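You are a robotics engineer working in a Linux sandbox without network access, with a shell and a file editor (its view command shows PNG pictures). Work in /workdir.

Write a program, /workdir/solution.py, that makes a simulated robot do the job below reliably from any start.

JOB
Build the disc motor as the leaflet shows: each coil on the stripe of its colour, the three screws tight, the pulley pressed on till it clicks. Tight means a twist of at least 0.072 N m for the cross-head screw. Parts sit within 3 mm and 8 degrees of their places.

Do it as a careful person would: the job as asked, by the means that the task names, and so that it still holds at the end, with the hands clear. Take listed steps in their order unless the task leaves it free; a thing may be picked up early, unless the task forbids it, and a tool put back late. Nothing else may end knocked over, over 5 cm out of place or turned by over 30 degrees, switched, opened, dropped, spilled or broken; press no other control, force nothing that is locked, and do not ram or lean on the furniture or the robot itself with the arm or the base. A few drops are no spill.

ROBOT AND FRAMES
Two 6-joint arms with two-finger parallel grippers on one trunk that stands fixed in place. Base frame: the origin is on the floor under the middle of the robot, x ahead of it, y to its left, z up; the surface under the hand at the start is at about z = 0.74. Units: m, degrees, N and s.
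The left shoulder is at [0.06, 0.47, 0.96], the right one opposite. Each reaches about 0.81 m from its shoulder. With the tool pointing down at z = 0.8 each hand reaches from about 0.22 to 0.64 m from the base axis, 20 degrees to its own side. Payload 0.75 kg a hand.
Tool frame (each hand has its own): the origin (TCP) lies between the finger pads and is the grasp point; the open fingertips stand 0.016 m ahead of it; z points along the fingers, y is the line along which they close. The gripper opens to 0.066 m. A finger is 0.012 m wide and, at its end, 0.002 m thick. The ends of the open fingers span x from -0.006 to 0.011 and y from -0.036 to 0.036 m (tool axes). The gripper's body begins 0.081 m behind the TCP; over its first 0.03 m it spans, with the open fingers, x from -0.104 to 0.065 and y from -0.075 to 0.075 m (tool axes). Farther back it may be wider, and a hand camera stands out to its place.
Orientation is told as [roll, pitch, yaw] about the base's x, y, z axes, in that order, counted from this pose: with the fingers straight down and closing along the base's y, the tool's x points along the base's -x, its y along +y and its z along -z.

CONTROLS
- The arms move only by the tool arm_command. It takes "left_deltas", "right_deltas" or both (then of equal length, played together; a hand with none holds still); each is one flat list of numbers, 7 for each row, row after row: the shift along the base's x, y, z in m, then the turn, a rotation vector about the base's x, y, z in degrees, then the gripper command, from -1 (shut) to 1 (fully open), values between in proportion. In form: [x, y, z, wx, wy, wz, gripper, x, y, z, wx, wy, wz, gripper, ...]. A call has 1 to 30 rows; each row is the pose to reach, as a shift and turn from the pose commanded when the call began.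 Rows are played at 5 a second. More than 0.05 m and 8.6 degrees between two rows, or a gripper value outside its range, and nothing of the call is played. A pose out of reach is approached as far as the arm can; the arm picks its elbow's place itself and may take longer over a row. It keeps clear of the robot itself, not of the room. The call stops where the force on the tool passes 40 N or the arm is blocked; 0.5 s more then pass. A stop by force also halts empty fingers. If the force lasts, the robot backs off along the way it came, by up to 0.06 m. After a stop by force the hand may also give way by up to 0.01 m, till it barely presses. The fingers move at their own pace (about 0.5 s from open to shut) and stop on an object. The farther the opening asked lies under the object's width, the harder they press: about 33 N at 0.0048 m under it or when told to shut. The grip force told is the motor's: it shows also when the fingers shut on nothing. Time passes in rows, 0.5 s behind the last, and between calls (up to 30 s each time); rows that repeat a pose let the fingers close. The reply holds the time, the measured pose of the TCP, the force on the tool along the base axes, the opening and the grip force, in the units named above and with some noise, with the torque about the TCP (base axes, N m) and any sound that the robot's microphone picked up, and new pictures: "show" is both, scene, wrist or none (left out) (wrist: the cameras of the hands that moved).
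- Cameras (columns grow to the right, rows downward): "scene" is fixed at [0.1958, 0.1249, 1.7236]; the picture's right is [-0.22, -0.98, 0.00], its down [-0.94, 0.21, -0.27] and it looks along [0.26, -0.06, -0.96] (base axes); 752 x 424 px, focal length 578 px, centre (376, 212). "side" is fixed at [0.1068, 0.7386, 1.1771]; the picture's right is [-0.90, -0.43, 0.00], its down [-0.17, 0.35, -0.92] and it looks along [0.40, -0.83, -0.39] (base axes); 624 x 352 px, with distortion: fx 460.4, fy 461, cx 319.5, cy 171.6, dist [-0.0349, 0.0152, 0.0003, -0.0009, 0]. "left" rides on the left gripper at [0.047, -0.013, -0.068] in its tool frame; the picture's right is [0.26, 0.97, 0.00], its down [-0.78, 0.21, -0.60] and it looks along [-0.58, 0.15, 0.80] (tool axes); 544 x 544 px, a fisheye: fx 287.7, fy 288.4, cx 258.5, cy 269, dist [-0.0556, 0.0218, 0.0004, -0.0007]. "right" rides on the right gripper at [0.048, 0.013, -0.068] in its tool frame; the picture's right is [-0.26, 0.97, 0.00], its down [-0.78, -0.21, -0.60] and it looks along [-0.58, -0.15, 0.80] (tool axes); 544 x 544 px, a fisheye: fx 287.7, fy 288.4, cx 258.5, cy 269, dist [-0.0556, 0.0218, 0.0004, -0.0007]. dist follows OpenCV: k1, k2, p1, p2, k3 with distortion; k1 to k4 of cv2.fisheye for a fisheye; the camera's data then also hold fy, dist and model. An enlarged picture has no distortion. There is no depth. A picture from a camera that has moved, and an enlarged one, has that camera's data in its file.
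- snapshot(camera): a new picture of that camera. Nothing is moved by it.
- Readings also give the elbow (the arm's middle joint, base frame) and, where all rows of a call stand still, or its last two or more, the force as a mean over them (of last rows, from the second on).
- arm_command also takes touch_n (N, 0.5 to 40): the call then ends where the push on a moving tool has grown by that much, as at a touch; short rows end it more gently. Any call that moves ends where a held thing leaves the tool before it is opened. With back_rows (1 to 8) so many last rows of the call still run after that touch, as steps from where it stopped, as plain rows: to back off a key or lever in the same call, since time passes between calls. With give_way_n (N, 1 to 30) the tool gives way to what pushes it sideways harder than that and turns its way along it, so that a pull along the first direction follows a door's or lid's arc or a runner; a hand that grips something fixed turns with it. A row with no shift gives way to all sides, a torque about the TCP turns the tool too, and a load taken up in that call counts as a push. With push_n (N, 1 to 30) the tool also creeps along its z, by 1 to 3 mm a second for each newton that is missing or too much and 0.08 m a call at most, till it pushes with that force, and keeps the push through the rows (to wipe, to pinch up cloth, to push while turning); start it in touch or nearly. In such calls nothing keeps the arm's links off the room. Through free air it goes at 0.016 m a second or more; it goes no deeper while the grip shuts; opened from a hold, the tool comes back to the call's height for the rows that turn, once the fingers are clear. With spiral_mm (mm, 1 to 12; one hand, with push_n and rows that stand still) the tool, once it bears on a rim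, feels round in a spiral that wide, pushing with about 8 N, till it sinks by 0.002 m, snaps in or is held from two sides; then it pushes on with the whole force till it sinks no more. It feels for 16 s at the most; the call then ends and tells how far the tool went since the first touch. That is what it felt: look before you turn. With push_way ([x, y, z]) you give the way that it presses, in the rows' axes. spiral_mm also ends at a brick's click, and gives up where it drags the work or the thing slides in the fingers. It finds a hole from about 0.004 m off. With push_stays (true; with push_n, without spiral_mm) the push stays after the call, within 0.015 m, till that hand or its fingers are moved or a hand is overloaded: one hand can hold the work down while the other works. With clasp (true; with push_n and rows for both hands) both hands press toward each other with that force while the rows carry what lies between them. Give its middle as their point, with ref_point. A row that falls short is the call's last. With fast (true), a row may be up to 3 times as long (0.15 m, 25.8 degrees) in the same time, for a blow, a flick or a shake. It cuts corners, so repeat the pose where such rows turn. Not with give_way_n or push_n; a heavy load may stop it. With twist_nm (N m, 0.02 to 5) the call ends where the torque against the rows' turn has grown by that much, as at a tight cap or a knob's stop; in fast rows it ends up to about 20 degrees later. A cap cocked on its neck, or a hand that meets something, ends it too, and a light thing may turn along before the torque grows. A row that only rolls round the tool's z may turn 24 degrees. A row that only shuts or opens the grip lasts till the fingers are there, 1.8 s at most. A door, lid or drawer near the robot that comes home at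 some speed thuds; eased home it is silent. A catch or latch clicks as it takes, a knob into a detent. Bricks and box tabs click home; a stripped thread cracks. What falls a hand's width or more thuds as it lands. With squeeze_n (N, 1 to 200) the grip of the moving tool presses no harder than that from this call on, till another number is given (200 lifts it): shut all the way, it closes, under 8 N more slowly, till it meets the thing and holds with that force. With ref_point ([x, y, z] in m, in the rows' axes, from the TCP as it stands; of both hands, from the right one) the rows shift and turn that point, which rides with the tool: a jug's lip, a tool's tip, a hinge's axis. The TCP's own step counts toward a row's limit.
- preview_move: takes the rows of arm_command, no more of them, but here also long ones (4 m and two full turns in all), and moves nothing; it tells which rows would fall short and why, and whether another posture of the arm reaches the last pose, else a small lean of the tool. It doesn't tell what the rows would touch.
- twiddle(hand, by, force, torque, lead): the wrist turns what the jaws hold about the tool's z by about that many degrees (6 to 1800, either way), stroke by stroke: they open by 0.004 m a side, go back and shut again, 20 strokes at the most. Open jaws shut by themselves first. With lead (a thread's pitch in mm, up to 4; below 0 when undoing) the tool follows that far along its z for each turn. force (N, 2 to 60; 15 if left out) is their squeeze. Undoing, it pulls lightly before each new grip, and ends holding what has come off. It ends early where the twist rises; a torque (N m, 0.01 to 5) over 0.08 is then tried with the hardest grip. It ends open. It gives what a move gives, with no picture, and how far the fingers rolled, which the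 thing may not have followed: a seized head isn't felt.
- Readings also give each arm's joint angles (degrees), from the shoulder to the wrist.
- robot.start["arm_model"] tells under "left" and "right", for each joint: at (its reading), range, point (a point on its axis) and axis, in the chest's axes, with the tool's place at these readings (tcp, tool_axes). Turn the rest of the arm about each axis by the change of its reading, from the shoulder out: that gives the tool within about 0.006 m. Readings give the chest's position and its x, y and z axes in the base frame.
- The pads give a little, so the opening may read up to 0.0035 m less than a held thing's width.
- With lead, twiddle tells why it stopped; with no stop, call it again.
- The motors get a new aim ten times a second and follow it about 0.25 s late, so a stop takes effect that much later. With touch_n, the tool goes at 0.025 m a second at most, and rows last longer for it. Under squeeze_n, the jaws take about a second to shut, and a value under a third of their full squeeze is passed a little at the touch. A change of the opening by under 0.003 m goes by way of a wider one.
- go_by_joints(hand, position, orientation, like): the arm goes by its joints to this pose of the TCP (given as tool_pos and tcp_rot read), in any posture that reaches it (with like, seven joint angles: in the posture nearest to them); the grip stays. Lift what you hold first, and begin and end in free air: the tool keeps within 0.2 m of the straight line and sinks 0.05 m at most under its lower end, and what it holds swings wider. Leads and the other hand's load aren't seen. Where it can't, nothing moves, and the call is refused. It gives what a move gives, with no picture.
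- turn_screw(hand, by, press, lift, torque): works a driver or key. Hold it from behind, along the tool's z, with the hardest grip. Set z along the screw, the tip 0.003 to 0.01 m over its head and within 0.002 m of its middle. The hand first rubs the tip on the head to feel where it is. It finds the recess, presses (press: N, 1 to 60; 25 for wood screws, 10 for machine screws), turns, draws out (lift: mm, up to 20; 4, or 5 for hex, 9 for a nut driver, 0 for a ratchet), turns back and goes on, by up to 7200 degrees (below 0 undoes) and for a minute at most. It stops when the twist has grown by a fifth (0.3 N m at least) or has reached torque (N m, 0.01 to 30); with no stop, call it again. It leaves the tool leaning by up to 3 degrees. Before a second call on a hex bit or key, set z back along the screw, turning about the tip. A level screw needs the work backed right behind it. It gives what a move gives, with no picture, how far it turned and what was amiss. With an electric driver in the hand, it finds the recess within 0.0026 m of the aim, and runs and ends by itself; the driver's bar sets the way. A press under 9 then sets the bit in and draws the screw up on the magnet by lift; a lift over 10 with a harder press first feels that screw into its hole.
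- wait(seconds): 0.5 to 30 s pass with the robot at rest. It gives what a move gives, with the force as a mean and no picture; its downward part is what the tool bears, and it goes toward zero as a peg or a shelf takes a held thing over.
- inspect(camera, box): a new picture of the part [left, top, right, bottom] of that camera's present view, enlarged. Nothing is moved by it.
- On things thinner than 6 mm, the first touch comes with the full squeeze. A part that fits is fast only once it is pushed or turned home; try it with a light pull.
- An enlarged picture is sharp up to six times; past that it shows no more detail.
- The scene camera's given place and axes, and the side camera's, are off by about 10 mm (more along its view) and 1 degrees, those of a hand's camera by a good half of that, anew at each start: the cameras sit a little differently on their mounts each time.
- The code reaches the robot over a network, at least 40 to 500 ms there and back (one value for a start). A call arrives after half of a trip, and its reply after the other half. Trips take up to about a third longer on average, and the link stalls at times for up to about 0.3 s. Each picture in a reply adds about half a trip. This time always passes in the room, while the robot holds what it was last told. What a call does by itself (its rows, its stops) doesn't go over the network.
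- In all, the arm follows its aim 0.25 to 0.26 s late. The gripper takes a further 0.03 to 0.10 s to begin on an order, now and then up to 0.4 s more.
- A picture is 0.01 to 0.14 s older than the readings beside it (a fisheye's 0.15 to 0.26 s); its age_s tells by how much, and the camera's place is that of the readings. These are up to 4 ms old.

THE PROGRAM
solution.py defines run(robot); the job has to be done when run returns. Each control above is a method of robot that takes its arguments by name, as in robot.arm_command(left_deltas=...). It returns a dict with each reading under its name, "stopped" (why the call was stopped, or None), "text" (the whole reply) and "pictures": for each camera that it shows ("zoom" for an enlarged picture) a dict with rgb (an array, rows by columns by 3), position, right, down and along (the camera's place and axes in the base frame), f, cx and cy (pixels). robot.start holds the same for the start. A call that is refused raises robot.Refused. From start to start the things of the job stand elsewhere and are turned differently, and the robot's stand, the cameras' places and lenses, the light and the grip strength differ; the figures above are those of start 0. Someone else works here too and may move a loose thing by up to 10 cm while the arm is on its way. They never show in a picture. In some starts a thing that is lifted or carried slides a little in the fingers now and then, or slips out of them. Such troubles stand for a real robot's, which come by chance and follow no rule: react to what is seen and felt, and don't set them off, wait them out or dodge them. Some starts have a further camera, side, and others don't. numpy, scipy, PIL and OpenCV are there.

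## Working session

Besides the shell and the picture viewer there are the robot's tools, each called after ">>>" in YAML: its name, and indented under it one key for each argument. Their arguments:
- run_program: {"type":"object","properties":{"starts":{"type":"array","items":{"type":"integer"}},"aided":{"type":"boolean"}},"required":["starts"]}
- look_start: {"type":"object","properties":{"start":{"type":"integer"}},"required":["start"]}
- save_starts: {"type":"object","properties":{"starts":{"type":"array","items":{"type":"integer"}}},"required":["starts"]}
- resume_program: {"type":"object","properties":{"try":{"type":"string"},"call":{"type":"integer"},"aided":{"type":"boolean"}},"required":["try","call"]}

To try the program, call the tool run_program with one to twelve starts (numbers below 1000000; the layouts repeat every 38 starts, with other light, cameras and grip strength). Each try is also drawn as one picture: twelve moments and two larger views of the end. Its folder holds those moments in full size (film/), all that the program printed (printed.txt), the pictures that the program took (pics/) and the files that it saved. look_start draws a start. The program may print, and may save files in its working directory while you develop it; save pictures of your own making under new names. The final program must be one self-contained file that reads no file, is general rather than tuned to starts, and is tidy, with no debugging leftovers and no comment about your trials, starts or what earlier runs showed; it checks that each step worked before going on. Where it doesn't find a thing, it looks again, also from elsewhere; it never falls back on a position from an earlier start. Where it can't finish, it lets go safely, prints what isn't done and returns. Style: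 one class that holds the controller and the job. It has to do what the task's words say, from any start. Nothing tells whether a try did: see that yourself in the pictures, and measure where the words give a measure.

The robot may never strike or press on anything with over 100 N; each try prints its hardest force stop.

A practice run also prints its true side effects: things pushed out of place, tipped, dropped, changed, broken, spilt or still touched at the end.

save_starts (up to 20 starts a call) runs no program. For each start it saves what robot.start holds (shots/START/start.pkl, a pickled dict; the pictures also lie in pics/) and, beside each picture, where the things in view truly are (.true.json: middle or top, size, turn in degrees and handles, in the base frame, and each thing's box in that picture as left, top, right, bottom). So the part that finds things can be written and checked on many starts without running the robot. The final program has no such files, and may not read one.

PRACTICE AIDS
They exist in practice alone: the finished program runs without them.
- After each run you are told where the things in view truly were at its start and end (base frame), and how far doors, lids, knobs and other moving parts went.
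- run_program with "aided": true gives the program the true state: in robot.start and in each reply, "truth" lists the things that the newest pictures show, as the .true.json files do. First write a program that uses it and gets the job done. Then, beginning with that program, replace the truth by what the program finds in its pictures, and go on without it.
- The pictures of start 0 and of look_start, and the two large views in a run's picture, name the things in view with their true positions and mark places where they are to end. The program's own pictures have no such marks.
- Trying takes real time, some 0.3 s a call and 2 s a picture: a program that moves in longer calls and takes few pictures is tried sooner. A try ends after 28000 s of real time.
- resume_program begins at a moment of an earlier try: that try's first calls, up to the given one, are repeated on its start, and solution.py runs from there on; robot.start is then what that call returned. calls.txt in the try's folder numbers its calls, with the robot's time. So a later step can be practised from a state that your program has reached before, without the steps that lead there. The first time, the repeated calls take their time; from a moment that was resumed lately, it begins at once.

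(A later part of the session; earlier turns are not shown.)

```bash
cd /workdir; cat src/f_find.py src/m_motion.py
```

```text
# ---------------------------------------------------------------------------------------------------- finding


def hidden_pixels(view, faces):
    mask = np.zeros(view.rgb.shape[:2], np.uint8)
    sizes = np.linalg.norm(faces - np.roll(faces, 1, 1), axis=2).max(1)
    for some, n in ((faces[sizes <= 30], 1), (faces[sizes > 30], 6)):
        share = np.arange(n)[:, None, None, None] / n
        rims = project(view, some * (1 - share) + np.roll(some, -1, 1) * share)
        for rim in rims.transpose(1, 2, 0, 3).reshape(-1, 3 * n, 2).round().astype(np.int32):
            cv2.fillPoly(mask, [rim], 255)
    return cv2.dilate(mask, np.ones((5, 5), np.uint8))


def shown(view, points):
    """The pixels of an array of points, and whether they are in plain sight."""
    pixels = project(view, points)
    return pixels, in_frame(view, pixels) & (sample(hidden_pixels(view, view.screens), pixels) == 0)


def votes(views, measure, points):
    """The mean, over the views that show them, of a measure of the picture at an array of points."""
    total, weight = 0.0, 0.15
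    for view in views:
        pixels, seen = shown(view, points)
        near = seen * np.minimum(250 / np.linalg.norm(points - view.at[:3, 3], axis=-1), 1.3) ** 2
        total, weight = total + near * sample(measure(view).astype(np.float32), pixels), weight + near
    return total / weight


def painted(*paints):
    return lambda view: np.max([suits(view.rgb / view.white, paint) for paint in paints], axis=0)


def rough_white(view):
    rgb = view.rgb[::4, ::4].reshape(-1, 3)
    return np.percentile(rgb[(rgb.min(1) > 0.55 * rgb.max(1)) & (rgb.max(1) > 60)], 35, axis=0)


def find_base(view):
    """Looks for the star of six stripes, and fits the base there."""
    x, y, k = np.arange(150, 800, 3.0), np.arange(-550, 550, 3.0), np.arange(-30, 31) * 3.0
    vivid = votes([view], painted(RED, YELLOW, BLUE), grid_of(x, y, BOARD + 12))
    radius, way = np.hypot(k[:, None], k[None]), np.degrees(np.arctan2(k[None], k[:, None]))
    peaks = []
    for yaw in (0, 15, -30, -15):
        stripe = (abs(np.radians(wrap(way - yaw - 30, 60))) * radius < 8) & (radius > 30) & (radius < 72)
        match = cv2.filter2D(vivid, -1, stripe / stripe.sum() - (radius < 90) / (radius < 90).sum())
        for _ in range(2):
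            i, j = np.unravel_index(match.argmax(), match.shape)
            peaks.append((match[i, j], x[i], y[j], yaw))
            cv2.circle(match, (int(j), int(i)), 12, 0, -1)
    guesses = [spun(yaw + more, (x, y, BOARD)) for _, x, y, yaw in sorted(peaks)[-4:] for more in (0, 60)]
    found = best_fit(base_shape(), guesses, [view], firmness(20, 5), (24, 14, 8, 4, 2), 300)
    x0, x1, y0, y1 = BOARD_EDGES
    inside = grid_of(np.linspace(x0, x1, 12), np.linspace(y0, y1, 24), 0)

    def greenness(at):
        return suits(sample(view.rgb, project(view, apply(at, inside))) / view.white, GREEN).mean()

    found.at = min((found.at @ spun(way) for way in POSTS), key=greenness)
    return found


def board_white(views, base):
    x0, x1, y0, y1 = BOARD_EDGES
    grid, colours = grid_of(np.arange(x0 + 10, x1 - 10, 8), np.arange(y0 + 10, y1 - 10, 8), 0), []
    for view in views:
        pixels, seen = shown(view, apply(base, grid))
        colours.append(sample(view.rgb, pixels)[seen & (np.linalg.norm(grid, axis=-1) > 90)])
    return np.median(np.concatenate(colours), axis=0)


def read_stripes(views, base):
    """The colour of the stripe under each core."""
    points = np.array([apply(base @ spun(way), grid_of(np.arange(48, 70, 3), np.arange(-5, 6, 5), 12)).reshape(-1, 3)
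                       for way in CORES])
    return tuple(np.array(list(COILS))[np.argmax([votes(views, painted(paint), points).mean(1) for paint in COILS], axis=0)])


def find_leaflet(views, base):
    """The middle of the leaflet's foot: the near edge of the big patch beyond the board that isn't table."""
    x, y = np.arange(BOARD_EDGES[1] + 4, 300, 2.0), np.arange(-450, 450, 2.0)
    patch = votes(views, lambda view: 1 - painted(GREEN)(view), apply(base, grid_of(x, y, TABLE - BOARD))) > 0.55
    patch = cv2.morphologyEx(patch.astype(np.uint8), cv2.MORPH_OPEN, np.ones((21, 21), np.uint8))
    y, foot = y[patch.any(0)], x[patch.argmax(0)[patch.any(0)]]
    if len(y) < 100:
        return None
    on = abs(y - np.median(y)) < 150
    for tolerance in (15, 6, 6):
        line = np.polyfit(y[on], foot[on], 1)
        on = abs(np.polyval(line, y) - foot) < tolerance
    middle = (y[on].min() + y[on].max()) / 2
    return base @ spun(-math.degrees(math.atan(line[0])), (np.polyval(line, middle), middle, TABLE - BOARD))


def evidence(kind):
    """A measure of how much each pixel of a view looks like a part of this kind."""
    def dark_spots(view):
        light, green = view.rgb[..., 1], painted(GREEN)(view)
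        disc = cv2.getStructuringElement(cv2.MORPH_ELLIPSE, (21, 21))
        darker = ramp(1 - light / (cv2.morphologyEx(light, cv2.MORPH_CLOSE, disc) + 1), 0.12, 0.4)
        return np.maximum(darker * (1 - green), cv2.morphologyEx(green, cv2.MORPH_BLACKHAT, disc))

    def edginess(view):
        grey = np.log(view.rgb[..., 0] + view.rgb[..., 1] + 30)
        return ramp(cv2.morphologyEx(grey, cv2.MORPH_GRADIENT, np.ones((5, 5), np.uint8)), 0.08, 0.3)

    def wound(view):
        flange = painted(kind.paint)(view)
        return np.maximum(flange, painted(WIRE)(view) * cv2.dilate(flange, np.ones((19, 19), np.uint8)))

    return dark_spots if kind is SCREW else edginess if kind.paint == ANY else wound if kind.paint in COILS else painted(kind.paint)


def spots(views, base, kind, count, known):
    """The places, clear of the known faces, where the views best agree that something looks like a part of this kind."""
    corner, size, measure = np.array([-230, -440]), kind.blob, evidence(kind)
    points = apply(base, grid_of(np.arange(corner[0], 290, 2), np.arange(corner[1], 500, 2), 0))
    points[..., 2] = ground(base, points)
    layers = [votes(views, measure, points + UP * height) for height in kind.heights]
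    weight, out = np.max([cv2.GaussianBlur(layer, (0, 0), size / 3.3) - cv2.GaussianBlur(layer, (0, 0), size * 0.7)
                          for layer in layers], axis=0), []
    if kind.paint == ANY:
        for face in ((apply(inv(base), known)[..., :2] - corner) / 2).round().astype(np.int32):
            cv2.polylines(cv2.fillPoly(weight, [face[:, ::-1].copy()], 0), [face[:, ::-1].copy()], True, 0, 4)
    least = max(0.03, 0.25 * weight.max())
    while len(out) < count and weight.max() > least:
        i, j = np.unravel_index(weight.argmax(), weight.shape)
        out.append(points[i, j])
        cv2.circle(weight, (int(j), int(i)), int(size * 0.85), 0, -1)
    return out


def attitudes(kind):
    """The ways in which a part may be turned when it rests somewhere: upright, leaning, lying or upside down."""
    leans = [(0, 0)] + [(kind.lean, way) for way in range(0, 360, 60)]
    if kind.lies:
        leans += [(82.5, way) for way in range(0, 360, 30)] if kind is SCREW else [(90, way) for way in range(0, 180, 30)]
    leans += [(180, 0)] * (kind is SCREW or kind is PLATE)
    return [turn(polar(1, way), tilt) @ turn(UP, spin) for tilt, way in leans for spin in kind.spins[::1 + (tilt == 90)]]


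def best_views(views, point, count):
    """The nearest views that show a point, from different sides as far as possible."""
    left = [view for view in views if in_frame(view, project(view, point), 14) and unhidden(view.screens, view.at[:3, 3], point[None])[0]]
    chosen = []
    while left and len(chosen) < count:
        def merit(view):
            apart = min([angle(view.at[:3, 3] - point, other.at[:3, 3] - point) for other in chosen] + [25])
            return view.focal[0] / np.linalg.norm(view.at[:3, 3] - point) * (apart + 15)
        chosen.append(left.pop(int(np.argmax([merit(view) for view in left]))))
    return chosen


def near_view(view, point, radius):
    """The view with only those screens that may hide something within a radius of a point."""
    sight = point - view.at[:3, 3]
    corners = view.screens - view.at[:3, 3]
    middle, size = corners.mean(1), np.linalg.norm(corners - corners.mean(1, keepdims=True), axis=2).max(1, initial=0)
    return view_with(view, screens=view.screens[np.linalg.norm(np.cross(middle, unit(sight)), axis=1) < radius + size])


def strip_support(at, views):
    """How well the views bear out that a coil has its pale strip on top, along its x, and nothing like it below."""
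    support, weight = 0.0, 0.3
    for view, side in product(views, (1, -1)):
        facing = unit(view.at[:3, 3] - at[:3, 3]) @ at[:3, 2] * side
        points = apply(at, grid_of(np.array([-8.5, 0, 8.5]), np.array([-8.5, 0, 8.5]), 9.3 * side)).reshape(9, 3)[[1, 7, 3, 5]]
        if facing > 0.2 and unhidden(view.screens, view.at[:3, 3], points).all():
            rgb = sample(view.rgb, project(view, points[None]))[0] / view.white
            vivid = np.ptp(rgb, axis=1) / (rgb.max(1) + 0.05)
            paler = 1 - vivid[:2].sum() / (vivid[2:].sum() + 0.02)
            support += facing * (min(paler, 0.4) - 0.15 if side > 0 else 0.15 - min(abs(paler), 0.4))
            weight += facing
    return support / weight


def rests_flat(at):
    return abs(at[2, 2]) > 0.99999 or abs(at[2, 2]) < 1e-4


def recognise(views, kind, guesses, reach, older=()):
    """The pose, within reach of one of the guesses, in which a part of this kind best explains the views. A guess that
    stands or lies flat keeps its height and its tilt, and is the likelier for it."""
    views = [near_view(view, np.mean([guess[:3, 3] for guess in guesses], axis=0), kind.radius + 20) for view in views]

    def firm(at):
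        if not rests_flat(at):
            return firmness(reach + 1, 15)
        if abs(at[2, 2]) > 0.5:
            return firmness((reach + 1, reach + 1, 0.6), (0.25, 0.25, 2 if kind is DRIVER else 15))
        return firmness((reach + 1, reach + 1, 0.6), (15, 0.25, 15), np.c_[at[:3, 2], np.cross(UP, at[:3, 2]), UP])

    def merit(one):
        colours = one.score if kind.paint == ANY else np.mean([likeness(kind.shape, one.at, view) for view in views])
        return (one.score + colours) / 2 - 0.05 * (not rests_flat(one.prior))

    found = best_fit(kind.shape, guesses, views, firm, np.geomspace(1.3 * reach + 1.5, 1.5, 6), 160, merit)
    if kind.paint in COILS and found.score > kind.sure:
        at = flattened(found.at) if rests_flat(found.prior) else found.at
        ways = [best_fit(kind.shape, [at @ pose(turn(X, flip) @ turn(UP, spin))], views, firm, (2.5, 1.5), 120, merit)
                for flip in (0, 180) for spin in (0, 90)]
        found = max(ways, key=lambda way: way.score + strip_support(way.at, views + list(older)))
    found.at = right_way_up(kind, flattened(found.at) if rests_flat(found.prior) else found.at)
    return found


def find_parts(views, base, kind, count, known, taken):
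    """Up to count poses of parts of a kind: in their holders, or wherever the views show one. Known are the faces of all
    else that stands about, and taken the poses of the parts of this kind that are accounted for."""
    finds, masked = [], [view_with(view, screens=np.r_[view.screens, known]) for view in views]
    places = [[base @ home @ spun(spin) for spin in kind.spins] for home in kind.homes]
    for stage in range(2):
        finds += [recognise(best_views(masked, guesses[0][:3, 3] + UP * min(kind.top, 8), 3), kind, guesses, min(kind.blob / 2, 12))
                  for guesses in places]
        poses = []
        for found in sorted(finds, key=lambda found: -found.score):
            if found.score > kind.sure and all(np.linalg.norm(found.at[:3, 3] - at[:3, 3]) > 1.3 * kind.blob for at in poses + taken):
                poses.append(found.at)
        if len(poses) >= count or stage:
            return poses[:count]
        places = [[resting(base, kind, rot, point) for rot in attitudes(kind)] for point in spots(masked, base, kind, 2 * count + 1, known)]


def cross_angle(view, at):
    """By how many degrees, of 90, the dark slots in a screw's head are turned in the room."""
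    points = np.array([ring(radius, 7 + radius, 72) for radius in (2.3, 2.6)]) @ swing(UP, at[:3, 2]).T + at[:3, 3]
    shade = np.log(sample(view.rgb, project(view, points)).mean((0, 2)) + 5)
    return -np.angle(-np.fft.fft(shade)[4], deg=True) / 4


# ---------------------------------------------------------------------------------------------------- the robot


class MotorBuilder:
    """Moves the two arms, keeps track of the kit and does the job."""

    def __init__(self, robot):
        self.robot = robot
        self.arms = [make_arm(hand, robot.start) for hand in ("right", "left")]
        self.base = None
        self.stripes = (ANY,) * 6
        self.steps = leaflet_steps((RED, YELLOW, BLUE) * 2)
        self.things = [Record(kind=kind, at=None, last=None, views=[], relays=0, rethinks=0, fitted=False) for kind in KIT]
        self.holder = make_slot("the screwdriver in its holder", DRIVER, DRIVER.homes[0], 43, 12, mouth=holder_shape())
        self.driver = self.holder.thing = next(thing for thing in self.things if thing.kind is DRIVER)
        self.furniture, self.fixed = np.zeros((0, 3, 3)), np.zeros((0, 3))
        self.misses, self.searches, self.leeway = [], 0, 0.0

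    # ------------------------------------------------------------------------------------------------ moving

    def call(self, name, **arguments):
        reply = getattr(self.robot, name)(**arguments)
        for arm in self.arms if "right_tool_pos" in reply else ():
            arm.read, arm.gap = read_pose(reply, arm.hand), reply[arm.hand + "_finger_gap"] * 1000
            arm.angles = reply[arm.hand + "_joint angles"]
        return reply

    def send(self, arm, aims, openings, **options):
        """Plays rows to these commanded poses, in as many calls as that takes, and minds what the hand holds."""
        rows, last = [], arm.aim
        for aim, opening in zip(aims, openings):
            d = offset(aim, last)
            rolls = np.linalg.norm(d[:3]) < 1e-3 and np.linalg.norm(np.cross(d[3:], last[:3, 2])) < 1e-5
            n = int(max(np.linalg.norm(d[:3]) / 47, np.degrees(np.linalg.norm(d[3:])) / (23.6 if rolls else 8.3))) + 1
            rows += [(nudge(last, d * k / n), opening) for k in range(1, n + 1)]
            last = aim
        while True:
            deltas = []
            while rows and len(deltas) < 30 and np.linalg.norm(offset(rows[0][0], arm.aim)[3:]) < 2.7:
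                last, opening = rows.pop(0)
                d = offset(last, arm.aim)
                deltas.append([*d[:3] / 1000, *np.degrees(d[3:]), np.clip(2 * opening / OPEN - 1, -1, 1)])
            reply = self.call("arm_command", **{arm.hand + "_deltas": np.ravel(deltas).tolist()}, **options)
            arm.aim, arm.opening = last, opening
            astray = reply["stopped"] or "out of reach" in reply["text"]
            if astray:
                arm.aim = arm.read
                self.take_over(arm)
            if arm.held and arm.gap < 2.5:
                thing, arm.held = arm.held, None
                self.lose(thing, tool_of(arm) @ arm.hold)
                raise RuntimeError("the %s slipped out of the fingers" % thing.kind.name)
            if astray or not rows:
                return reply

    def take_over(self, arm):
        """Gives the arm a commanded pose that is known, which it isn't at the start, after a stop or after a long way."""
        aim = aim_for(arm, joints(arm, arm.read))
        try:
            self.call("go_by_joints", hand=arm.hand, position=(aim[:3, 3] / 1000).tolist(), like=list(arm.angles),
                      orientation=Rotation.from_matrix(aim[:3, :3] @ FINGERS_DOWN).as_euler("xyz", degrees=True).tolist())
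        except self.robot.Refused:
            return
        arm.aim = aim

    def play(self, arm, path, opening=None, free=True, urge=1.0, **options):
        """Goes through these joint readings, each joint aimed ahead by its friction, and then lets the joints rest so
        that they don't creep on. A new opening is taken first. In free air it learns the sag, from joints that go far or
        should stay."""
        start = anchor = joints(arm, arm.read)
        opening = arm.opening if opening is None else opening
        path, way, aims = np.clip(path, *JOINT_RANGE), np.zeros(6), [arm.aim] if opening != arm.opening else []
        for q in path:
            moves = abs(q - anchor) > 2e-4
            way, anchor = np.where(moves, np.sign(q - anchor), way), np.where(moves, q, anchor)
            aims.append(aim_for(arm, q, way * urge))
        aims += [aims[-1], aim_for(arm, path[-1])]
        reply = self.send(arm, aims, [opening] * len(aims), **options)
        if free and not reply["stopped"]:
            behind, turned = np.clip(path[-1] - joints(arm, arm.read), -0.008, 0.008), abs(path[-1] - start)
            arm.sag = np.clip(arm.sag + ((turned > 0.012) | (turned < 2e-4)) * (0.25 * behind - 0.1 * arm.sag), -0.008, 0.008)
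        return reply

    def eased(self, arm, path, pace):
        """Rows along a fine path of joint readings: at most pace mm each, and shorter at both ends."""
        path = np.array(path)
        tools = [frames(arm, q)[0] for q in path]
        steps = np.array([offset(b, a) for a, b in zip(tools, tools[1:])])
        run = np.r_[0, np.cumsum(np.maximum(np.linalg.norm(steps[:, :3], axis=1), 300 * np.linalg.norm(steps[:, 3:], axis=1)))]
        marks = [0.0]
        while marks[-1] < run[-1] or len(marks) < 2:
            left = run[-1] - marks[-1]
            marks.append(marks[-1] + min(pace, pace / 3 + marks[-1], 0.6 * left + pace / 12, left))
        return list(np.array([np.interp(marks[1:], run, column) for column in path.T]).T)

    def line(self, arm, goal, start=None):
        start = tool_of(arm) if start is None else start
        return [joints_for(arm, nudge(start, offset(goal, start) * k / 8)) for k in range(9)]

    def glide(self, arm, goal, pace=12, **options):
        """Moves the tool along a straight line."""
        return self.play(arm, self.eased(arm, self.line(arm, goal), pace), **options)

    def rates(self, arm, point):
        """How a point of the tool's frame shifts with each of the three big joints."""
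        tool, points, axes = frames(arm, joints(arm, arm.read))
        return footing(arm, arm.errors)[:3, :3] @ np.cross(axes, apply(tool, point) - points).T[:, :3]

    def step(self, arm, turned, **options):
        """Turns the three big joints by so much from where they read."""
        return self.play(arm, [joints(arm, arm.read) + np.r_[turned, 0, 0, 0]], **options)

    def settle(self, arm, point, target, aside, heights, tries=6):
        """Brings a point of the tool's frame to within aside of the arc that the shoulder would take it along to the
        target, between two heights over it. A joint that sticks is urged harder."""
        urge = np.ones(6)
        for k in range(tries):
            rates, now, before = self.rates(arm, point), apply(tool_of(arm), point), joints(arm, arm.read)[:3]
            turned = np.linalg.solve(rates, target - now)
            slide = rates[:2] - np.outer(rates[:2, 1], rates[2]) / rates[2, 1]
            misses = np.linalg.norm(slide, axis=0) * abs(turned)
            if np.linalg.norm(misses) < aside * (1 + 0.08 * k) and heights[0] < now[2] - target[2] < heights[1]:
                return
            turned[::2] *= misses[::2] > aside / 2
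            height = now[2] + rates[2, 2] * turned[2] - target[2]
            turned[1] = 0 if heights[0] < height < heights[1] else (np.mean(heights) - height) / rates[2, 1]
            self.step(arm, turned, urge=urge)
            share = (joints(arm, arm.read)[:3] - before) * turned / np.maximum(turned ** 2, 1e-12)
            self.note('     settle', rates @ turned, misses, share, urge[:3])
            urge[:3] = np.where((turned != 0) & (share < 0.35), urge[:3] + (0.9, 0.15, 0.3), 1)

    def dip(self, arm, point, target, **options):
        """Lowers a point of the tool's frame to the target's height by the shoulder alone."""
        drop = target[2] - apply(tool_of(arm), point)[2]
        self.step(arm, [0, drop / self.rates(arm, point)[2, 1], 0], free=False, **options)
        return apply(tool_of(arm), point) - target

    def grip(self, arm, *openings, **options):
        """Takes the fingers through these openings, with the arm at rest."""
        return self.send(arm, [arm.aim] * len(openings), openings, **options)

    def obstacles(self, without=()):
        loose = [apply(t.at, t.kind.dots) for t in self.things if t.at is not None and not any(t is w for w in without)]
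        return np.concatenate([self.fixed] + loose)

    def room(self, arm, tool, obstacles, gap=None):
        """The least clearance of the hand, with what it holds, at a pose."""
        load = hull(apply(arm.hold, arm.held.kind.hull.corners)) if arm.held else None
        return min(clearance(self.base, obstacles, tool, arm.gap if gap is None else gap, load))

    def lifted(self, arm, tool, height):
        """The joint readings for a tool raised to a height, and drawn in or out as far as the arm needs for that."""
        tool = shifted(tool, UP * max(0.0, height - tool[2, 3]))
        inward = unit((arm.shoulder - tool[:3, 3]) * (1, 1, 0))
        options = [joints_for(arm, shifted(tool, inward * d)) for d in (0, 8, 16, 25, 40, 60, -20, -40)]
        return next((q for q in options if freedom(q) > -2), options[0])

    def backed(self, arm, tool, by):
        """The tool drawn back along its fingers, or more nearly straight up where the arm can't go that way."""
        options = [shifted(tool, by * unit(UP * share - tool[:3, 2] * (1 - share))) for share in (0, 0.3, 0.6, 1)]
        return next((option for option in options if freedom(joints_for(arm, option)) > -1), options[-1])

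    def route(self, arm, goal, gap):
        """A fine path of joint readings to a pose, over whatever stands between."""
        start, obstacles, best = tool_of(arm), self.obstacles([arm.held]), None
        for height in (0, 810, 840, 870, 900, 940, 990):
            corners = [joints(arm, arm.read), self.lifted(arm, start, height), self.lifted(arm, goal, height), joints_for(arm, goal)]
            legs = [np.linspace(a, b, 2 + int(np.abs(b - a).max() / 0.035)) for a, b in zip(corners, corners[1:])]
            least = min(self.room(arm, true_tool(arm, q), obstacles, gap) for q in legs[1]) if self.base is not None else 99
            if best is None or least > best[0] + 1:
                best = least, np.concatenate(legs)
            if least > 14:
                break
        return best[1]

    def travel(self, arm, goal, opening=None):
        """Goes to a pose in free air."""
        for _ in range(3):
            reply = self.play(arm, self.eased(arm, self.route(arm, goal, max(arm.gap, opening or 0)), 38), opening)
            if reply["stopped"]:
                raise RuntimeError("the %s arm was stopped on its way: %s" % (arm.hand, reply["stopped"]))
            self.take_over(arm)
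            if np.linalg.norm(offset(tool_of(arm), goal)[:3]) < 12:
                return
            self.note('ASTRAY', offset(tool_of(arm), goal) * DEG)
        raise RuntimeError("the %s arm doesn't get where it should" % arm.hand)

    def park(self, arm):
        """Takes an arm out of the other's way."""
        side = np.sign(arm.shoulder[1])
        goal = pose(tool_axes(0, 0), (400, side * 490, 980))
        if span(tool_of(arm)[:3, 3], goal[:3, 3]) > 50:
            self.travel(arm, goal)

    def take_turn(self, arm):
        self.park(next(other for other in self.arms if other is not arm))
```

```bash
cd /workdir; cat src/n_look.py src/o_plan.py src/p_take.py
```

```text
    # ------------------------------------------------------------------------------------------------ looking

    def look(self, arm, point=None, radius=None):
        """A picture from the hand's camera; with a point, one enlarged to that radius around it."""
        if point is None:
            picture = self.call("snapshot", camera=arm.hand)["pictures"][arm.hand]
        else:
            whole = make_view(self.robot.start["pictures"][arm.hand], 1)
            whole.at = tool_of(arm) @ true_camera(arm)
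            half = int(np.clip(whole.focal[0] * radius / np.linalg.norm(point - whole.at[:3, 3]), 46, 170))
            u, v = np.clip(project(whole, point), half, whole.size - half).astype(int).tolist()
            picture = self.call("inspect", camera=arm.hand, box=[u - half, v - half, u + half, v + half])["pictures"]["zoom"]
        view = make_view(picture, arm.white)
        read = shifted(arm.read, view.told[:3, 3] - apply(arm.read, arm.camera[:3, 3]))
        view.arm, view.q, view.gap, view.lens = arm, joints(arm, read), arm.gap, inv(read @ arm.camera) @ view.told
        return register(arm, view)

    def viewpoint(self, arm, point, distance, taste):
        """A pose from which the hand's camera has a point in plain sight, the best by taste(tool, joints)."""
        sight = true_camera(arm)[:3, 3] + unit((-0.22, -0.004 * arm.camera[1, 3], 1)) * distance
        options = []
        for aside, tilt, spin in product((0, -35, 35), range(-10, 70, 10), range(-150, 180, 30)):
            rot = tool_axes(heading(point - arm.shoulder) + aside, tilt, spin)
            tool = pose(rot, point - rot @ sight)
            q = joints_for(arm, tool)
            if freedom(q) > 5:
                options.append((strain(q) / 2 + taste(tool, q), tool))
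        obstacles = self.obstacles([arm.held])
        for _, tool in sorted(options, key=lambda option: option[0]):
            if self.room(arm, tool, obstacles, OPEN) > 18:
                return tool
        return None

    def sight_fingers(self, arm, view):
        """Learns how the camera sits on the hand from the outline of the fingers."""
        known = any(s.q is None for s in arm.sightings)
        guesses = [view.tool @ pose(None, shift) for shift in product((0,) if known else range(-16, 17, 8), repeat=3)]
        found = best_fit(finger_shape(view.gap), guesses, [view_with(view, screens=np.zeros((0, 3, 3)))], firmness(8, 1),
                         (3, 1.5, 0.8) if known else (6, 4, 3, 2, 1.3, 0.8), 300)
        self.note('fingers', arm.hand, found.score, found.count, offset(found.at, view.tool)[:3])
        if found.score > 0.6:
            arm.sightings.append(sighting(view, found, np.eye(4), firmness(0.3, 0.4)))

    def sight_base(self, arm, view, guess=None):
        """Fits the base and its board in a view, and learns the arm's errors from that."""
        shape, firm = base_shape(self.stripes), firmness(15, 4)
        found = fit(shape, self.base if guess is None else guess, [view], firm, (18, 9, 4, 2), 300)
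        if found.score < 0.55 and span(view.at[:3, 3], self.base[:3, 3]) < 260:
            other = find_base(view)
            near = span(other.at[:3, 3], self.base[:3, 3]) < 60 and angle(other.at[:3, 0], self.base[:3, 0]) < 15
            found = other if near and other.score > found.score else found
        arm.sightings = [s for s in arm.sightings if s.q is not view.q]
        self.note('base', arm.hand, found.score, found.count, offset(found.at, self.base) * DEG)
        if found.score > 0.45 and found.count > 120:
            found = fit(joined(shape, board_shape()), found.at, [view], firm, (4, 1.5), 900)
            arm.sightings.append(sighting(view, found, self.base, firmness(0.3, 0.15), view.q))
        calibrate(arm)

    def furnish(self, shape, step):
        """Takes note of something that stays where it is."""
        self.furniture, self.fixed = np.r_[self.furniture, shape.faces], np.r_[self.fixed, dots(shape, step)]

    def find_board(self):
        for x, y, tilt in ((330, 170, 5), (400, 260, 10), (300, 130, 15)):
            views = []
            for arm in self.arms:
                self.travel(arm, pose(tool_axes(0, tilt), (x, y * np.sign(arm.shoulder[1]), 1010)), OPEN)
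            for arm in self.arms:
                view = self.look(arm)
                arm.white = view.white = rough_white(view)
                self.sight_fingers(arm, view)
                calibrate(arm)
                views.append(register(arm, view))
            finds = [find_base(view) for view in views]
            best = max(finds, key=lambda found: found.score * min(1, found.count / 250))
            if best.score > 0.4:
                self.base = spun(heading(best.at[:3, 0]), (*best.at[:2, 3], BOARD))
                self.furnish(placed(joined(base_shape(), fixtures_shape()), self.base), 3)
                for view, found in zip(views, finds):
                    near = found.score > 0.4 and span(found.at[:3, 3], best.at[:3, 3]) < 60
                    self.sight_base(view.arm, view, found.at if near else None)
                return views
        raise RuntimeError("the motor's base is nowhere to be seen")

    def glance(self, arm, point, distance, spin=None, opening=OPEN):
        """Goes to take a picture of the place round a point, from above and with the wrist spun so if it can."""
        def taste(tool, q):
            spun_off = angle(tool[:3, 0], -X) / 40 if spin is None else (np.degrees(q[5]) - spin) / 25
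            return (angle(tool[:3, 2], -UP) / 25) ** 2 + spun_off ** 2
        tool = self.viewpoint(arm, point, distance, taste)
        if tool is None:
            return []
        self.take_turn(arm)
        self.travel(arm, tool, opening)
        return [self.look(arm)]

    def rounds(self, arm):
        """The points that an arm looks at to see its half of the table."""
        side = np.sign(arm.shoulder[1])
        return [self.base[:3, 3] + (x, side * y, 0) for x, y in ((110, 90), (-120, 90), (-120, 280), (110, 280))]

    def survey(self):
        """Calibrates both arms on the base, and takes pictures of all that lies on and around the board."""
        for arm in self.arms:
            self.take_over(arm)
        views = self.find_board()
        for arm in self.arms[::-1]:
            stops = [(self.base[:3, 3], 210, spin, opening) for spin, opening in ((-100, 30), (20, 10), (110, OPEN))]
            for k, stop in enumerate(stops + [(point, 270) for point in self.rounds(arm)]):
                for view in self.glance(arm, *stop):
                    if k < len(stops):
                        self.sight_fingers(arm, view)
                    self.sight_base(arm, view)
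                    views.append(view)
            own = [register(arm, view) for view in views if view.arm is arm]
            arm.white = board_white(own, self.base)
            for view in own:
                self.sight_base(arm, register(arm, view))
        return [register(view.arm, view) for view in views]

    def take_stock(self, views):
        """Reads the stripes, and finds the leaflet and the parts."""
        self.stripes = read_stripes(views, self.base)
        self.steps = leaflet_steps(self.stripes)
        leaflet = find_leaflet(views, self.base)
        if leaflet is not None:
            self.furnish(placed(leaflet_shape(), leaflet), 7)
        for thing in self.things:
            self.locate(thing.kind, views)

    def known_faces(self, without=None):
        parts = [apply(t.at, t.kind.shape.faces) for t in self.things if t.at is not None and t is not without]
        return np.concatenate([self.furniture] + parts)

    def locate(self, kind, views, doubted=()):
        """Finds missing parts of a kind in these views, but not at the doubted poses; tells if there were any."""
        missing = [t for t in self.things if t.kind is kind and t.at is None]
        taken = [t.at for t in self.things if t.kind is kind and t.at is not None] + list(doubted)
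        poses = find_parts(views, self.base, kind, len(missing), self.known_faces(), taken) if missing else []
        for thing, at in zip(missing, poses):
            thing.at, thing.views = at, best_views(views, at[:3, 3], 4)
            self.note('found', kind.name, (inv(self.base) @ at)[:3, 3].round(), at[:3, 2])
        return bool(poses)

    def lose(self, thing, near):
        thing.at, thing.last = None, near[:3, 3]

    def search(self, thing, slots=()):
        """Looks for a part in a slot that it may have fallen into, round the place where it was last, and then all over the
        table, from other sides each time."""
        self.searches += 1
        views, turned = [], (0, 70, -70)[self.searches % 3]
        doubted = [at for at in self.misses if sum(span(at[:3, 3], other[:3, 3]) < 10 for other in self.misses) > 1]
        tours = [[(arm, point, turned) for point in self.rounds(arm)] for arm in self.arms]
        if thing.last is not None:
            arm, last = min(self.arms, key=lambda arm: span(arm.shoulder, thing.last)), thing.last
            tours.insert(0, [(arm, np.r_[last[:2], BOARD], turned / 2 + spin) for spin in (-70, 70)])
            for slot in slots:
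                point = apply(self.base, slot.seat[:3, 3])
                if slot.kind is thing.kind and thing.at is None and span(point, last) < 25 and self.glance(arm, point, 130, turned):
                    self.check(arm, thing, slot, self.sight_work(arm), 0.5)
                    thing.last = last
        for tour in tours if thing.at is None else ():
            for arm, point, spin in tour:
                views += self.glance(arm, point, 270, spin)
            if self.locate(thing.kind, views, doubted):
                break
        if thing.at is None:
            self.misses = []
            raise RuntimeError("a %s is nowhere to be seen" % thing.kind.name)

    # ------------------------------------------------------------------------------------------------ planning

    def effort(self, arm, tool):
        """What it costs to work at a pose. An arm that is nearly stretched shakes, and has no reach to spare."""
        if tool[2, 2] > -0.3:
            return math.inf
        q = joints_for(arm, tool)
        stretch = max(0, 30 - math.degrees(q[2])) / 3
        return strain(q) + stretch ** 2 + (angle(tool[:3, 2], -UP) / 30) ** 2 if freedom(q) > 0 else math.inf

    def crowding(self, tool, gap, obstacles):
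        """What it costs that the hand comes near to things at a pose and on its way there."""
        near, least = clearance(self.base, obstacles, tool, gap), np.array([-0.5, 2]) - self.leeway
        if all(near > least):
            near = np.minimum(near, clearance(self.base, obstacles, tool @ pose(None, -UP * 15), gap))
        return (max(0, 3.5 - near[0]) / 1.5) ** 2 + (max(0, 12 - near[1]) / 4) ** 2 if all(near > least) else math.inf

    def seatings(self, slots):
        """Gives the ways in which an arm can take a part, held so, to one of these slots."""
        def endings(arm, hold):
            ends = [Record(slot=slot, seat=self.base @ slot.seat @ spun(way)) for slot in slots for way in turns(slot.kind)]
            for end in ends:
                end.tool = shifted(end.seat, UP * end.slot.until) @ inv(hold)
                end.cost = self.effort(arm, end.tool)
            return ends
        return endings

    def reach(self, arm, point, tilt):
        rot = tool_axes(heading(point - arm.shoulder), tilt)
        return self.effort(arm, pose(rot, point - rot @ TIP))

    def free_spots(self, thing, seat, arm):
        """Places with room to set a thing down, and what it costs for this arm to take it on from there to a seat."""
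        kind, obstacles = thing.kind, self.obstacles([thing])
        points = apply(self.base, grid_of(np.arange(-145, 100, 20), np.arange(-380, 400, 20), 0)).reshape(-1, 3)
        points[:, 2] = ground(self.base, points)
        foot = 20 if kind is ROTOR else kind.radius
        room = np.minimum(*(cKDTree(some[:, :2]).query(points[:, :2])[0] - size
                            for some, size in ((obstacles, foot), (obstacles[obstacles[:, 2] > BOARD + 15], kind.radius))))
        free = (room > 14) & (abs(off_board(self.base, points)) > foot + 8)
        seated = {tilt: self.reach(arm, seat + UP * kind.top, tilt) for tilt in (5, 15, 25, 35)}
        spots = [Record(point=point, cost=min(self.reach(arm, point + UP * kind.top * 1.5, tilt) / 2 + min(cost, 12)
                                              for tilt, cost in seated.items()) + (max(0, 40 - spare) / 15) ** 2)
                 for point, spare in zip(points[free], room[free])]
        return [spot for spot in spots if spot.cost < 30 and span(spot.point, thing.at[:3, 3]) > 30]

    def stagings(self, thing, slots, taker):
        """Gives the ways in which an arm can set a part, held so, down where and how the taker can go on with it: upright,
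        or lying with its top towards the taker."""
        kind, tables = thing.kind, {}
        spots = self.free_spots(thing, apply(self.base, slots[0].seat[:3, 3]), taker)
        rots = np.array([tool_axes(way, tilt) for way in range(0, 360, 15) for tilt in range(-50, 55, 5)])
        for arm in self.arms:
            tables[arm.hand] = chosen = []
            for spot in sorted(spots, key=lambda spot: spot.cost + min(self.reach(arm, spot.point + UP * kind.top * 1.5, t) for t in (10, 30))):
                if len(chosen) < 5 and all(span(spot.point, other.point) > 50 for other, _ in chosen):
                    chosen.append((spot, np.array([self.effort(arm, pose(rot, spot.point + UP * (kind.top + 15))) for rot in rots])))

        def endings(arm, hold):
            axes, ends = rots @ hold[:3, 2], []
            tilts = np.degrees(np.arccos(np.clip(abs(axes[:, 2]) if kind.flips else axes[:, 2], -1, 1)))
            for spot, efforts in tables[arm.hand]:
                towards = axes @ unit((taker.shoulder - spot.point) * (1, 1, 0))
                lying = 11 + 6 * (1 - (abs(towards) if kind.flips else towards)) + ((tilts - 90) / 12) ** 2
                outlook = np.where(tilts <= kind.rights, (tilts / 24) ** 2, np.where(kind.lies & (abs(tilts - 90) < 20), lying, np.inf))
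                costs = spot.cost + efforts / 2 + outlook
                for k in np.argsort(costs)[:6]:
                    seat = resting(self.base, kind, rots[k] @ hold[:3, :3], spot.point)
                    ends.append(Record(slot=None, seat=seat, tool=shifted(seat, UP) @ inv(hold), cost=costs[k], onward=spot.cost))
            return ends
        return endings

    def ending(self, ends, gap, obstacles):
        return cheapest(ends, lambda end: self.crowding(end.tool, gap + 5, obstacles), 14)

    def plan(self, thing, endings, pitches, skews=((0, 0),), without=None):
        """The best way to take a thing up and bring it to one of the endings, if there is any."""
        kind, obstacles, options = thing.kind, self.obstacles([thing, without]), []
        for arm, grip, pitch in product(self.arms, kind.grips, range(-pitches, pitches + 1, 5)):
            tools = [thing.at @ spun(way) @ holding(grip, pitch, *skew) for way in turns(kind) for skew in skews]
            efforts = [max(self.effort(arm, shifted(tool, UP * rise)) for rise in kind.rises) for tool in tools]
            takes = [Record(cost=effort / 2 + (14 - play) / 8, tool=tool, opening=grip.width + play + np.max(skews) / 5)
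                     for tool, effort in zip(tools, efforts) if effort < 40 for play in (14, 8)]
            if takes:
                hold = right_way_up(kind, inv(holding(grip, pitch)), -UP)
                ends = endings(arm, hold)
                least = min(take.cost for take in takes) + min([end.cost for end in ends] + [math.inf])
                options.append(Record(cost=least + min(abs(pitch) / 40, 1.6) ** 2 + grip.cost, least=least, arm=arm, grip=grip,
                                      hold=hold, takes=takes, ends=ends, endings=endings, thing=thing))

        def extra(option):
            option.take = cheapest(option.takes, lambda take: self.crowding(take.tool, take.opening, obstacles), 14 * len(skews))
            if option.take.cost == math.inf:
                return math.inf
            option.end = self.ending(option.ends, option.grip.width, obstacles)
            return option.take.cost + option.end.cost - option.least
        return cheapest(options, extra, 150)

    def relay(self, thing, slots, taker, skews):
        """The best way to bring a thing to a free spot, with the cost of the way on from there."""
        kind = thing.kind
        plan = self.plan(thing, self.stagings(thing, slots, taker), 120 if kind.lies else kind.pitches, skews)
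        if plan.cost < math.inf:
            there = Record(kind=kind, at=settled(self.base, kind, plan.end.seat))
            onward = self.plan(there, self.seatings(slots), kind.pitches, without=thing).cost
            plan.cost += min(onward, 25 + plan.end.onward) - plan.end.onward + 2 + 6 * thing.relays + 20 * (kind.rights < 10)
        return plan

    def best_plan(self, thing, slots):
        """Straight to its slot where that is easy, else by way of a free spot; with a skew grip if nothing else will do."""
        twists = (0, 13, -13, 25, -25) if thing.kind.period else (0, 7)
        for skews in ([(0, 0)], [(14, 0), (-14, 0)], [(26, 0), (-26, 0)], list(product((0, 8, -8, 19, -19, 33, -33), twists))):
            plan = self.plan(thing, self.seatings(slots), thing.kind.pitches, skews)
            if plan.cost > 7:
                plan = min([plan] + [self.relay(thing, slots, arm, skews) for arm in self.arms], key=lambda plan: plan.cost)
            if plan.cost < math.inf:
                break
        return plan

    # ------------------------------------------------------------------------------------------------ taking

    def examine(self, arm, thing):
        """Where a loose part is, as the hand sees it from close by; None if it isn't near where it was."""
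        kind, before = thing.kind, thing.at
        view = self.look(arm, before[:3, 3], kind.radius + 16)
        view = view_with(view, screens=np.r_[view.screens, self.known_faces(thing)])
        beside = [at for at in around(before, 3, 3) if span(at[:3, 3], before[:3, 3]) < 10]
        anyhow = [at @ spun(spin) for at in (before, before @ pose(turn(X, 1))) for spin in kind.spins]
        anyhow += [resting(self.base, kind, rot, before[:3, 3]) for rot in attitudes(kind)]
        found = Record(score=0.0)
        for guesses, reach in (([before @ spun(spin) for spin in kind.spins[:2]], 2), (beside, 0.8), (anyhow, min(kind.blob / 2, 12))):
            other = recognise([view], kind, guesses, reach, thing.views)
            found = other if other.score > found.score + 0.02 else found
            self.note('examine', reach, kind.name, arm.hand, other.score, other.count, (other.at - before)[:3, 3], other.at[:3, 2])
            if found.score > 0.68:
                break
        if found.score < kind.sure:
            return None
        thing.views = thing.views[-4:] + [view]
        return lined_up(kind, right_way_up(kind, found.at, before[:3, 2]), before)

    def widest(self, arm, tool, obstacles, least):
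        """The widest opening, of at least so much, for which there is room at a pose."""
        return next((gap for gap in (OPEN, 52, 40) if gap > least and self.room(arm, tool, obstacles, gap) > 5), least)

    def take(self, plan):
        """Picks a part up as planned, unless it turns out to lie otherwise; tells whether it did."""
        arm, thing, kind = plan.arm, plan.thing, plan.thing.kind
        obstacles, nearest = self.obstacles([thing]), apply(inv(plan.take.tool) @ thing.at, kind.hull.corners)[:, 2].min()
        over = self.backed(arm, plan.take.tool, np.clip(TIP[2] - nearest + 18, 28, 46))
        self.take_turn(arm)
        self.travel(arm, over, self.widest(arm, over, obstacles, plan.take.opening))
        seen = self.examine(arm, thing)
        if seen is None:
            self.misses.append(thing.at)
            self.lose(thing, thing.at)
            return False
        tool, change = seen @ inv(thing.at) @ plan.take.tool, offset(seen, thing.at)
        rest = resting(self.base, kind, seen[:3, :3], seen[:3, 3])
        thing.at = rest if rest[2, 3] > seen[2, 3] - 3 else seen
        spare = min(clearance(self.base, obstacles, shifted(tool, (thing.at - seen)[:3, 3]), plan.take.opening)) + self.leeway
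        doubtful = np.linalg.norm(change[:3]) > 10 or np.linalg.norm(change[3:]) > 0.15 or spare < -1.5
        thing.rethinks = (thing.rethinks + 1) * doubtful
        if 0 < thing.rethinks < 3 or spare < -4 or freedom(joints_for(arm, tool)) < -3:
            return False
        point, thing.rethinks = TIP - UP * plan.grip.depth, 0
        self.glide(arm, shifted(tool, UP * 0.5), opening=plan.take.opening)
        self.settle(arm, point, apply(tool, point), 1.0 if kind is SCREW else 1.5, (-1.6, 1.2), 4)
        self.note(' at grip', (apply(tool_of(arm), point) - apply(tool, point)), offset(tool_of(arm), tool)[3:] * 57.3)
        self.grip(arm, plan.grip.width + 3, 0, squeeze_n=200)
        self.note(' gap', arm.gap, plan.grip.width, self.reply[arm.hand + '_finger_force'])
        if arm.gap < 0.6 * plan.grip.width:
            self.grip(arm, plan.take.opening)
            self.glide(arm, over, 18)
            raise RuntimeError("the fingers missed the %s" % kind.name)
        arm.held, arm.hold = thing, shifted(plan.hold, (inv(tool_of(arm)) @ tool)[:3, 3] * (1, 0, 1))
        thing.at = lined_up(kind, right_way_up(kind, thing.at, (tool @ plan.hold)[:3, 2]), tool @ plan.hold)
        self.glide(arm, true_tool(arm, self.lifted(arm, tool_of(arm), tool[2, 3] + max(30, *kind.rises))))
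        self.note(' gap', arm.gap, plan.grip.width)
        return True

    def sight_hold(self, arm, nearby=None):
        """Measures how the hand holds its part, in a close view that it gives back. Faces nearby may hide some of it."""
        kind = arm.held.kind
        close = self.look(arm, apply(tool_of(arm), arm.hold[:3, 3]), kind.radius + 6)
        view = close if nearby is None else view_with(close, screens=np.r_[close.screens, nearby])
        pivot = pose(None, TIP - UP * 3)
        near = [(0, 0, 0), (4, 0, 1.5), (-4, 0, 1.5), (4, 0, -1.5), (-4, 0, -1.5), (12, 0, 0), (-12, 0, 0)]
        for moves in (near, list(product((0, -15, 15, -35, 35, -60, 60), (0, -4, 4), (0, -5, 5, 10)))):
            guesses = [view.tool @ pivot @ pose(turn(Y, pitch), (x, 0, z)) @ inv(pivot) @ arm.hold for pitch, x, z in moves]
            firm = firmness((2, 0.7, 2), np.array((2, 4, 2)) * (1 if moves is near else 2.5), view.tool[:3, :3])
            found = best_fit(kind.shape, guesses, [view], firm, (3, 1.6, 0.9) if moves is near else (4, 3, 2, 1.4, 0.9), 400)
            self.note(' hold', found.score, found.count, offset(inv(view.tool) @ found.at, arm.hold) * DEG)
            if found.score > 0.5:
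                break
        if found.score > 0.3:
            arm.hold = inv(view.tool) @ found.at
        return close
```

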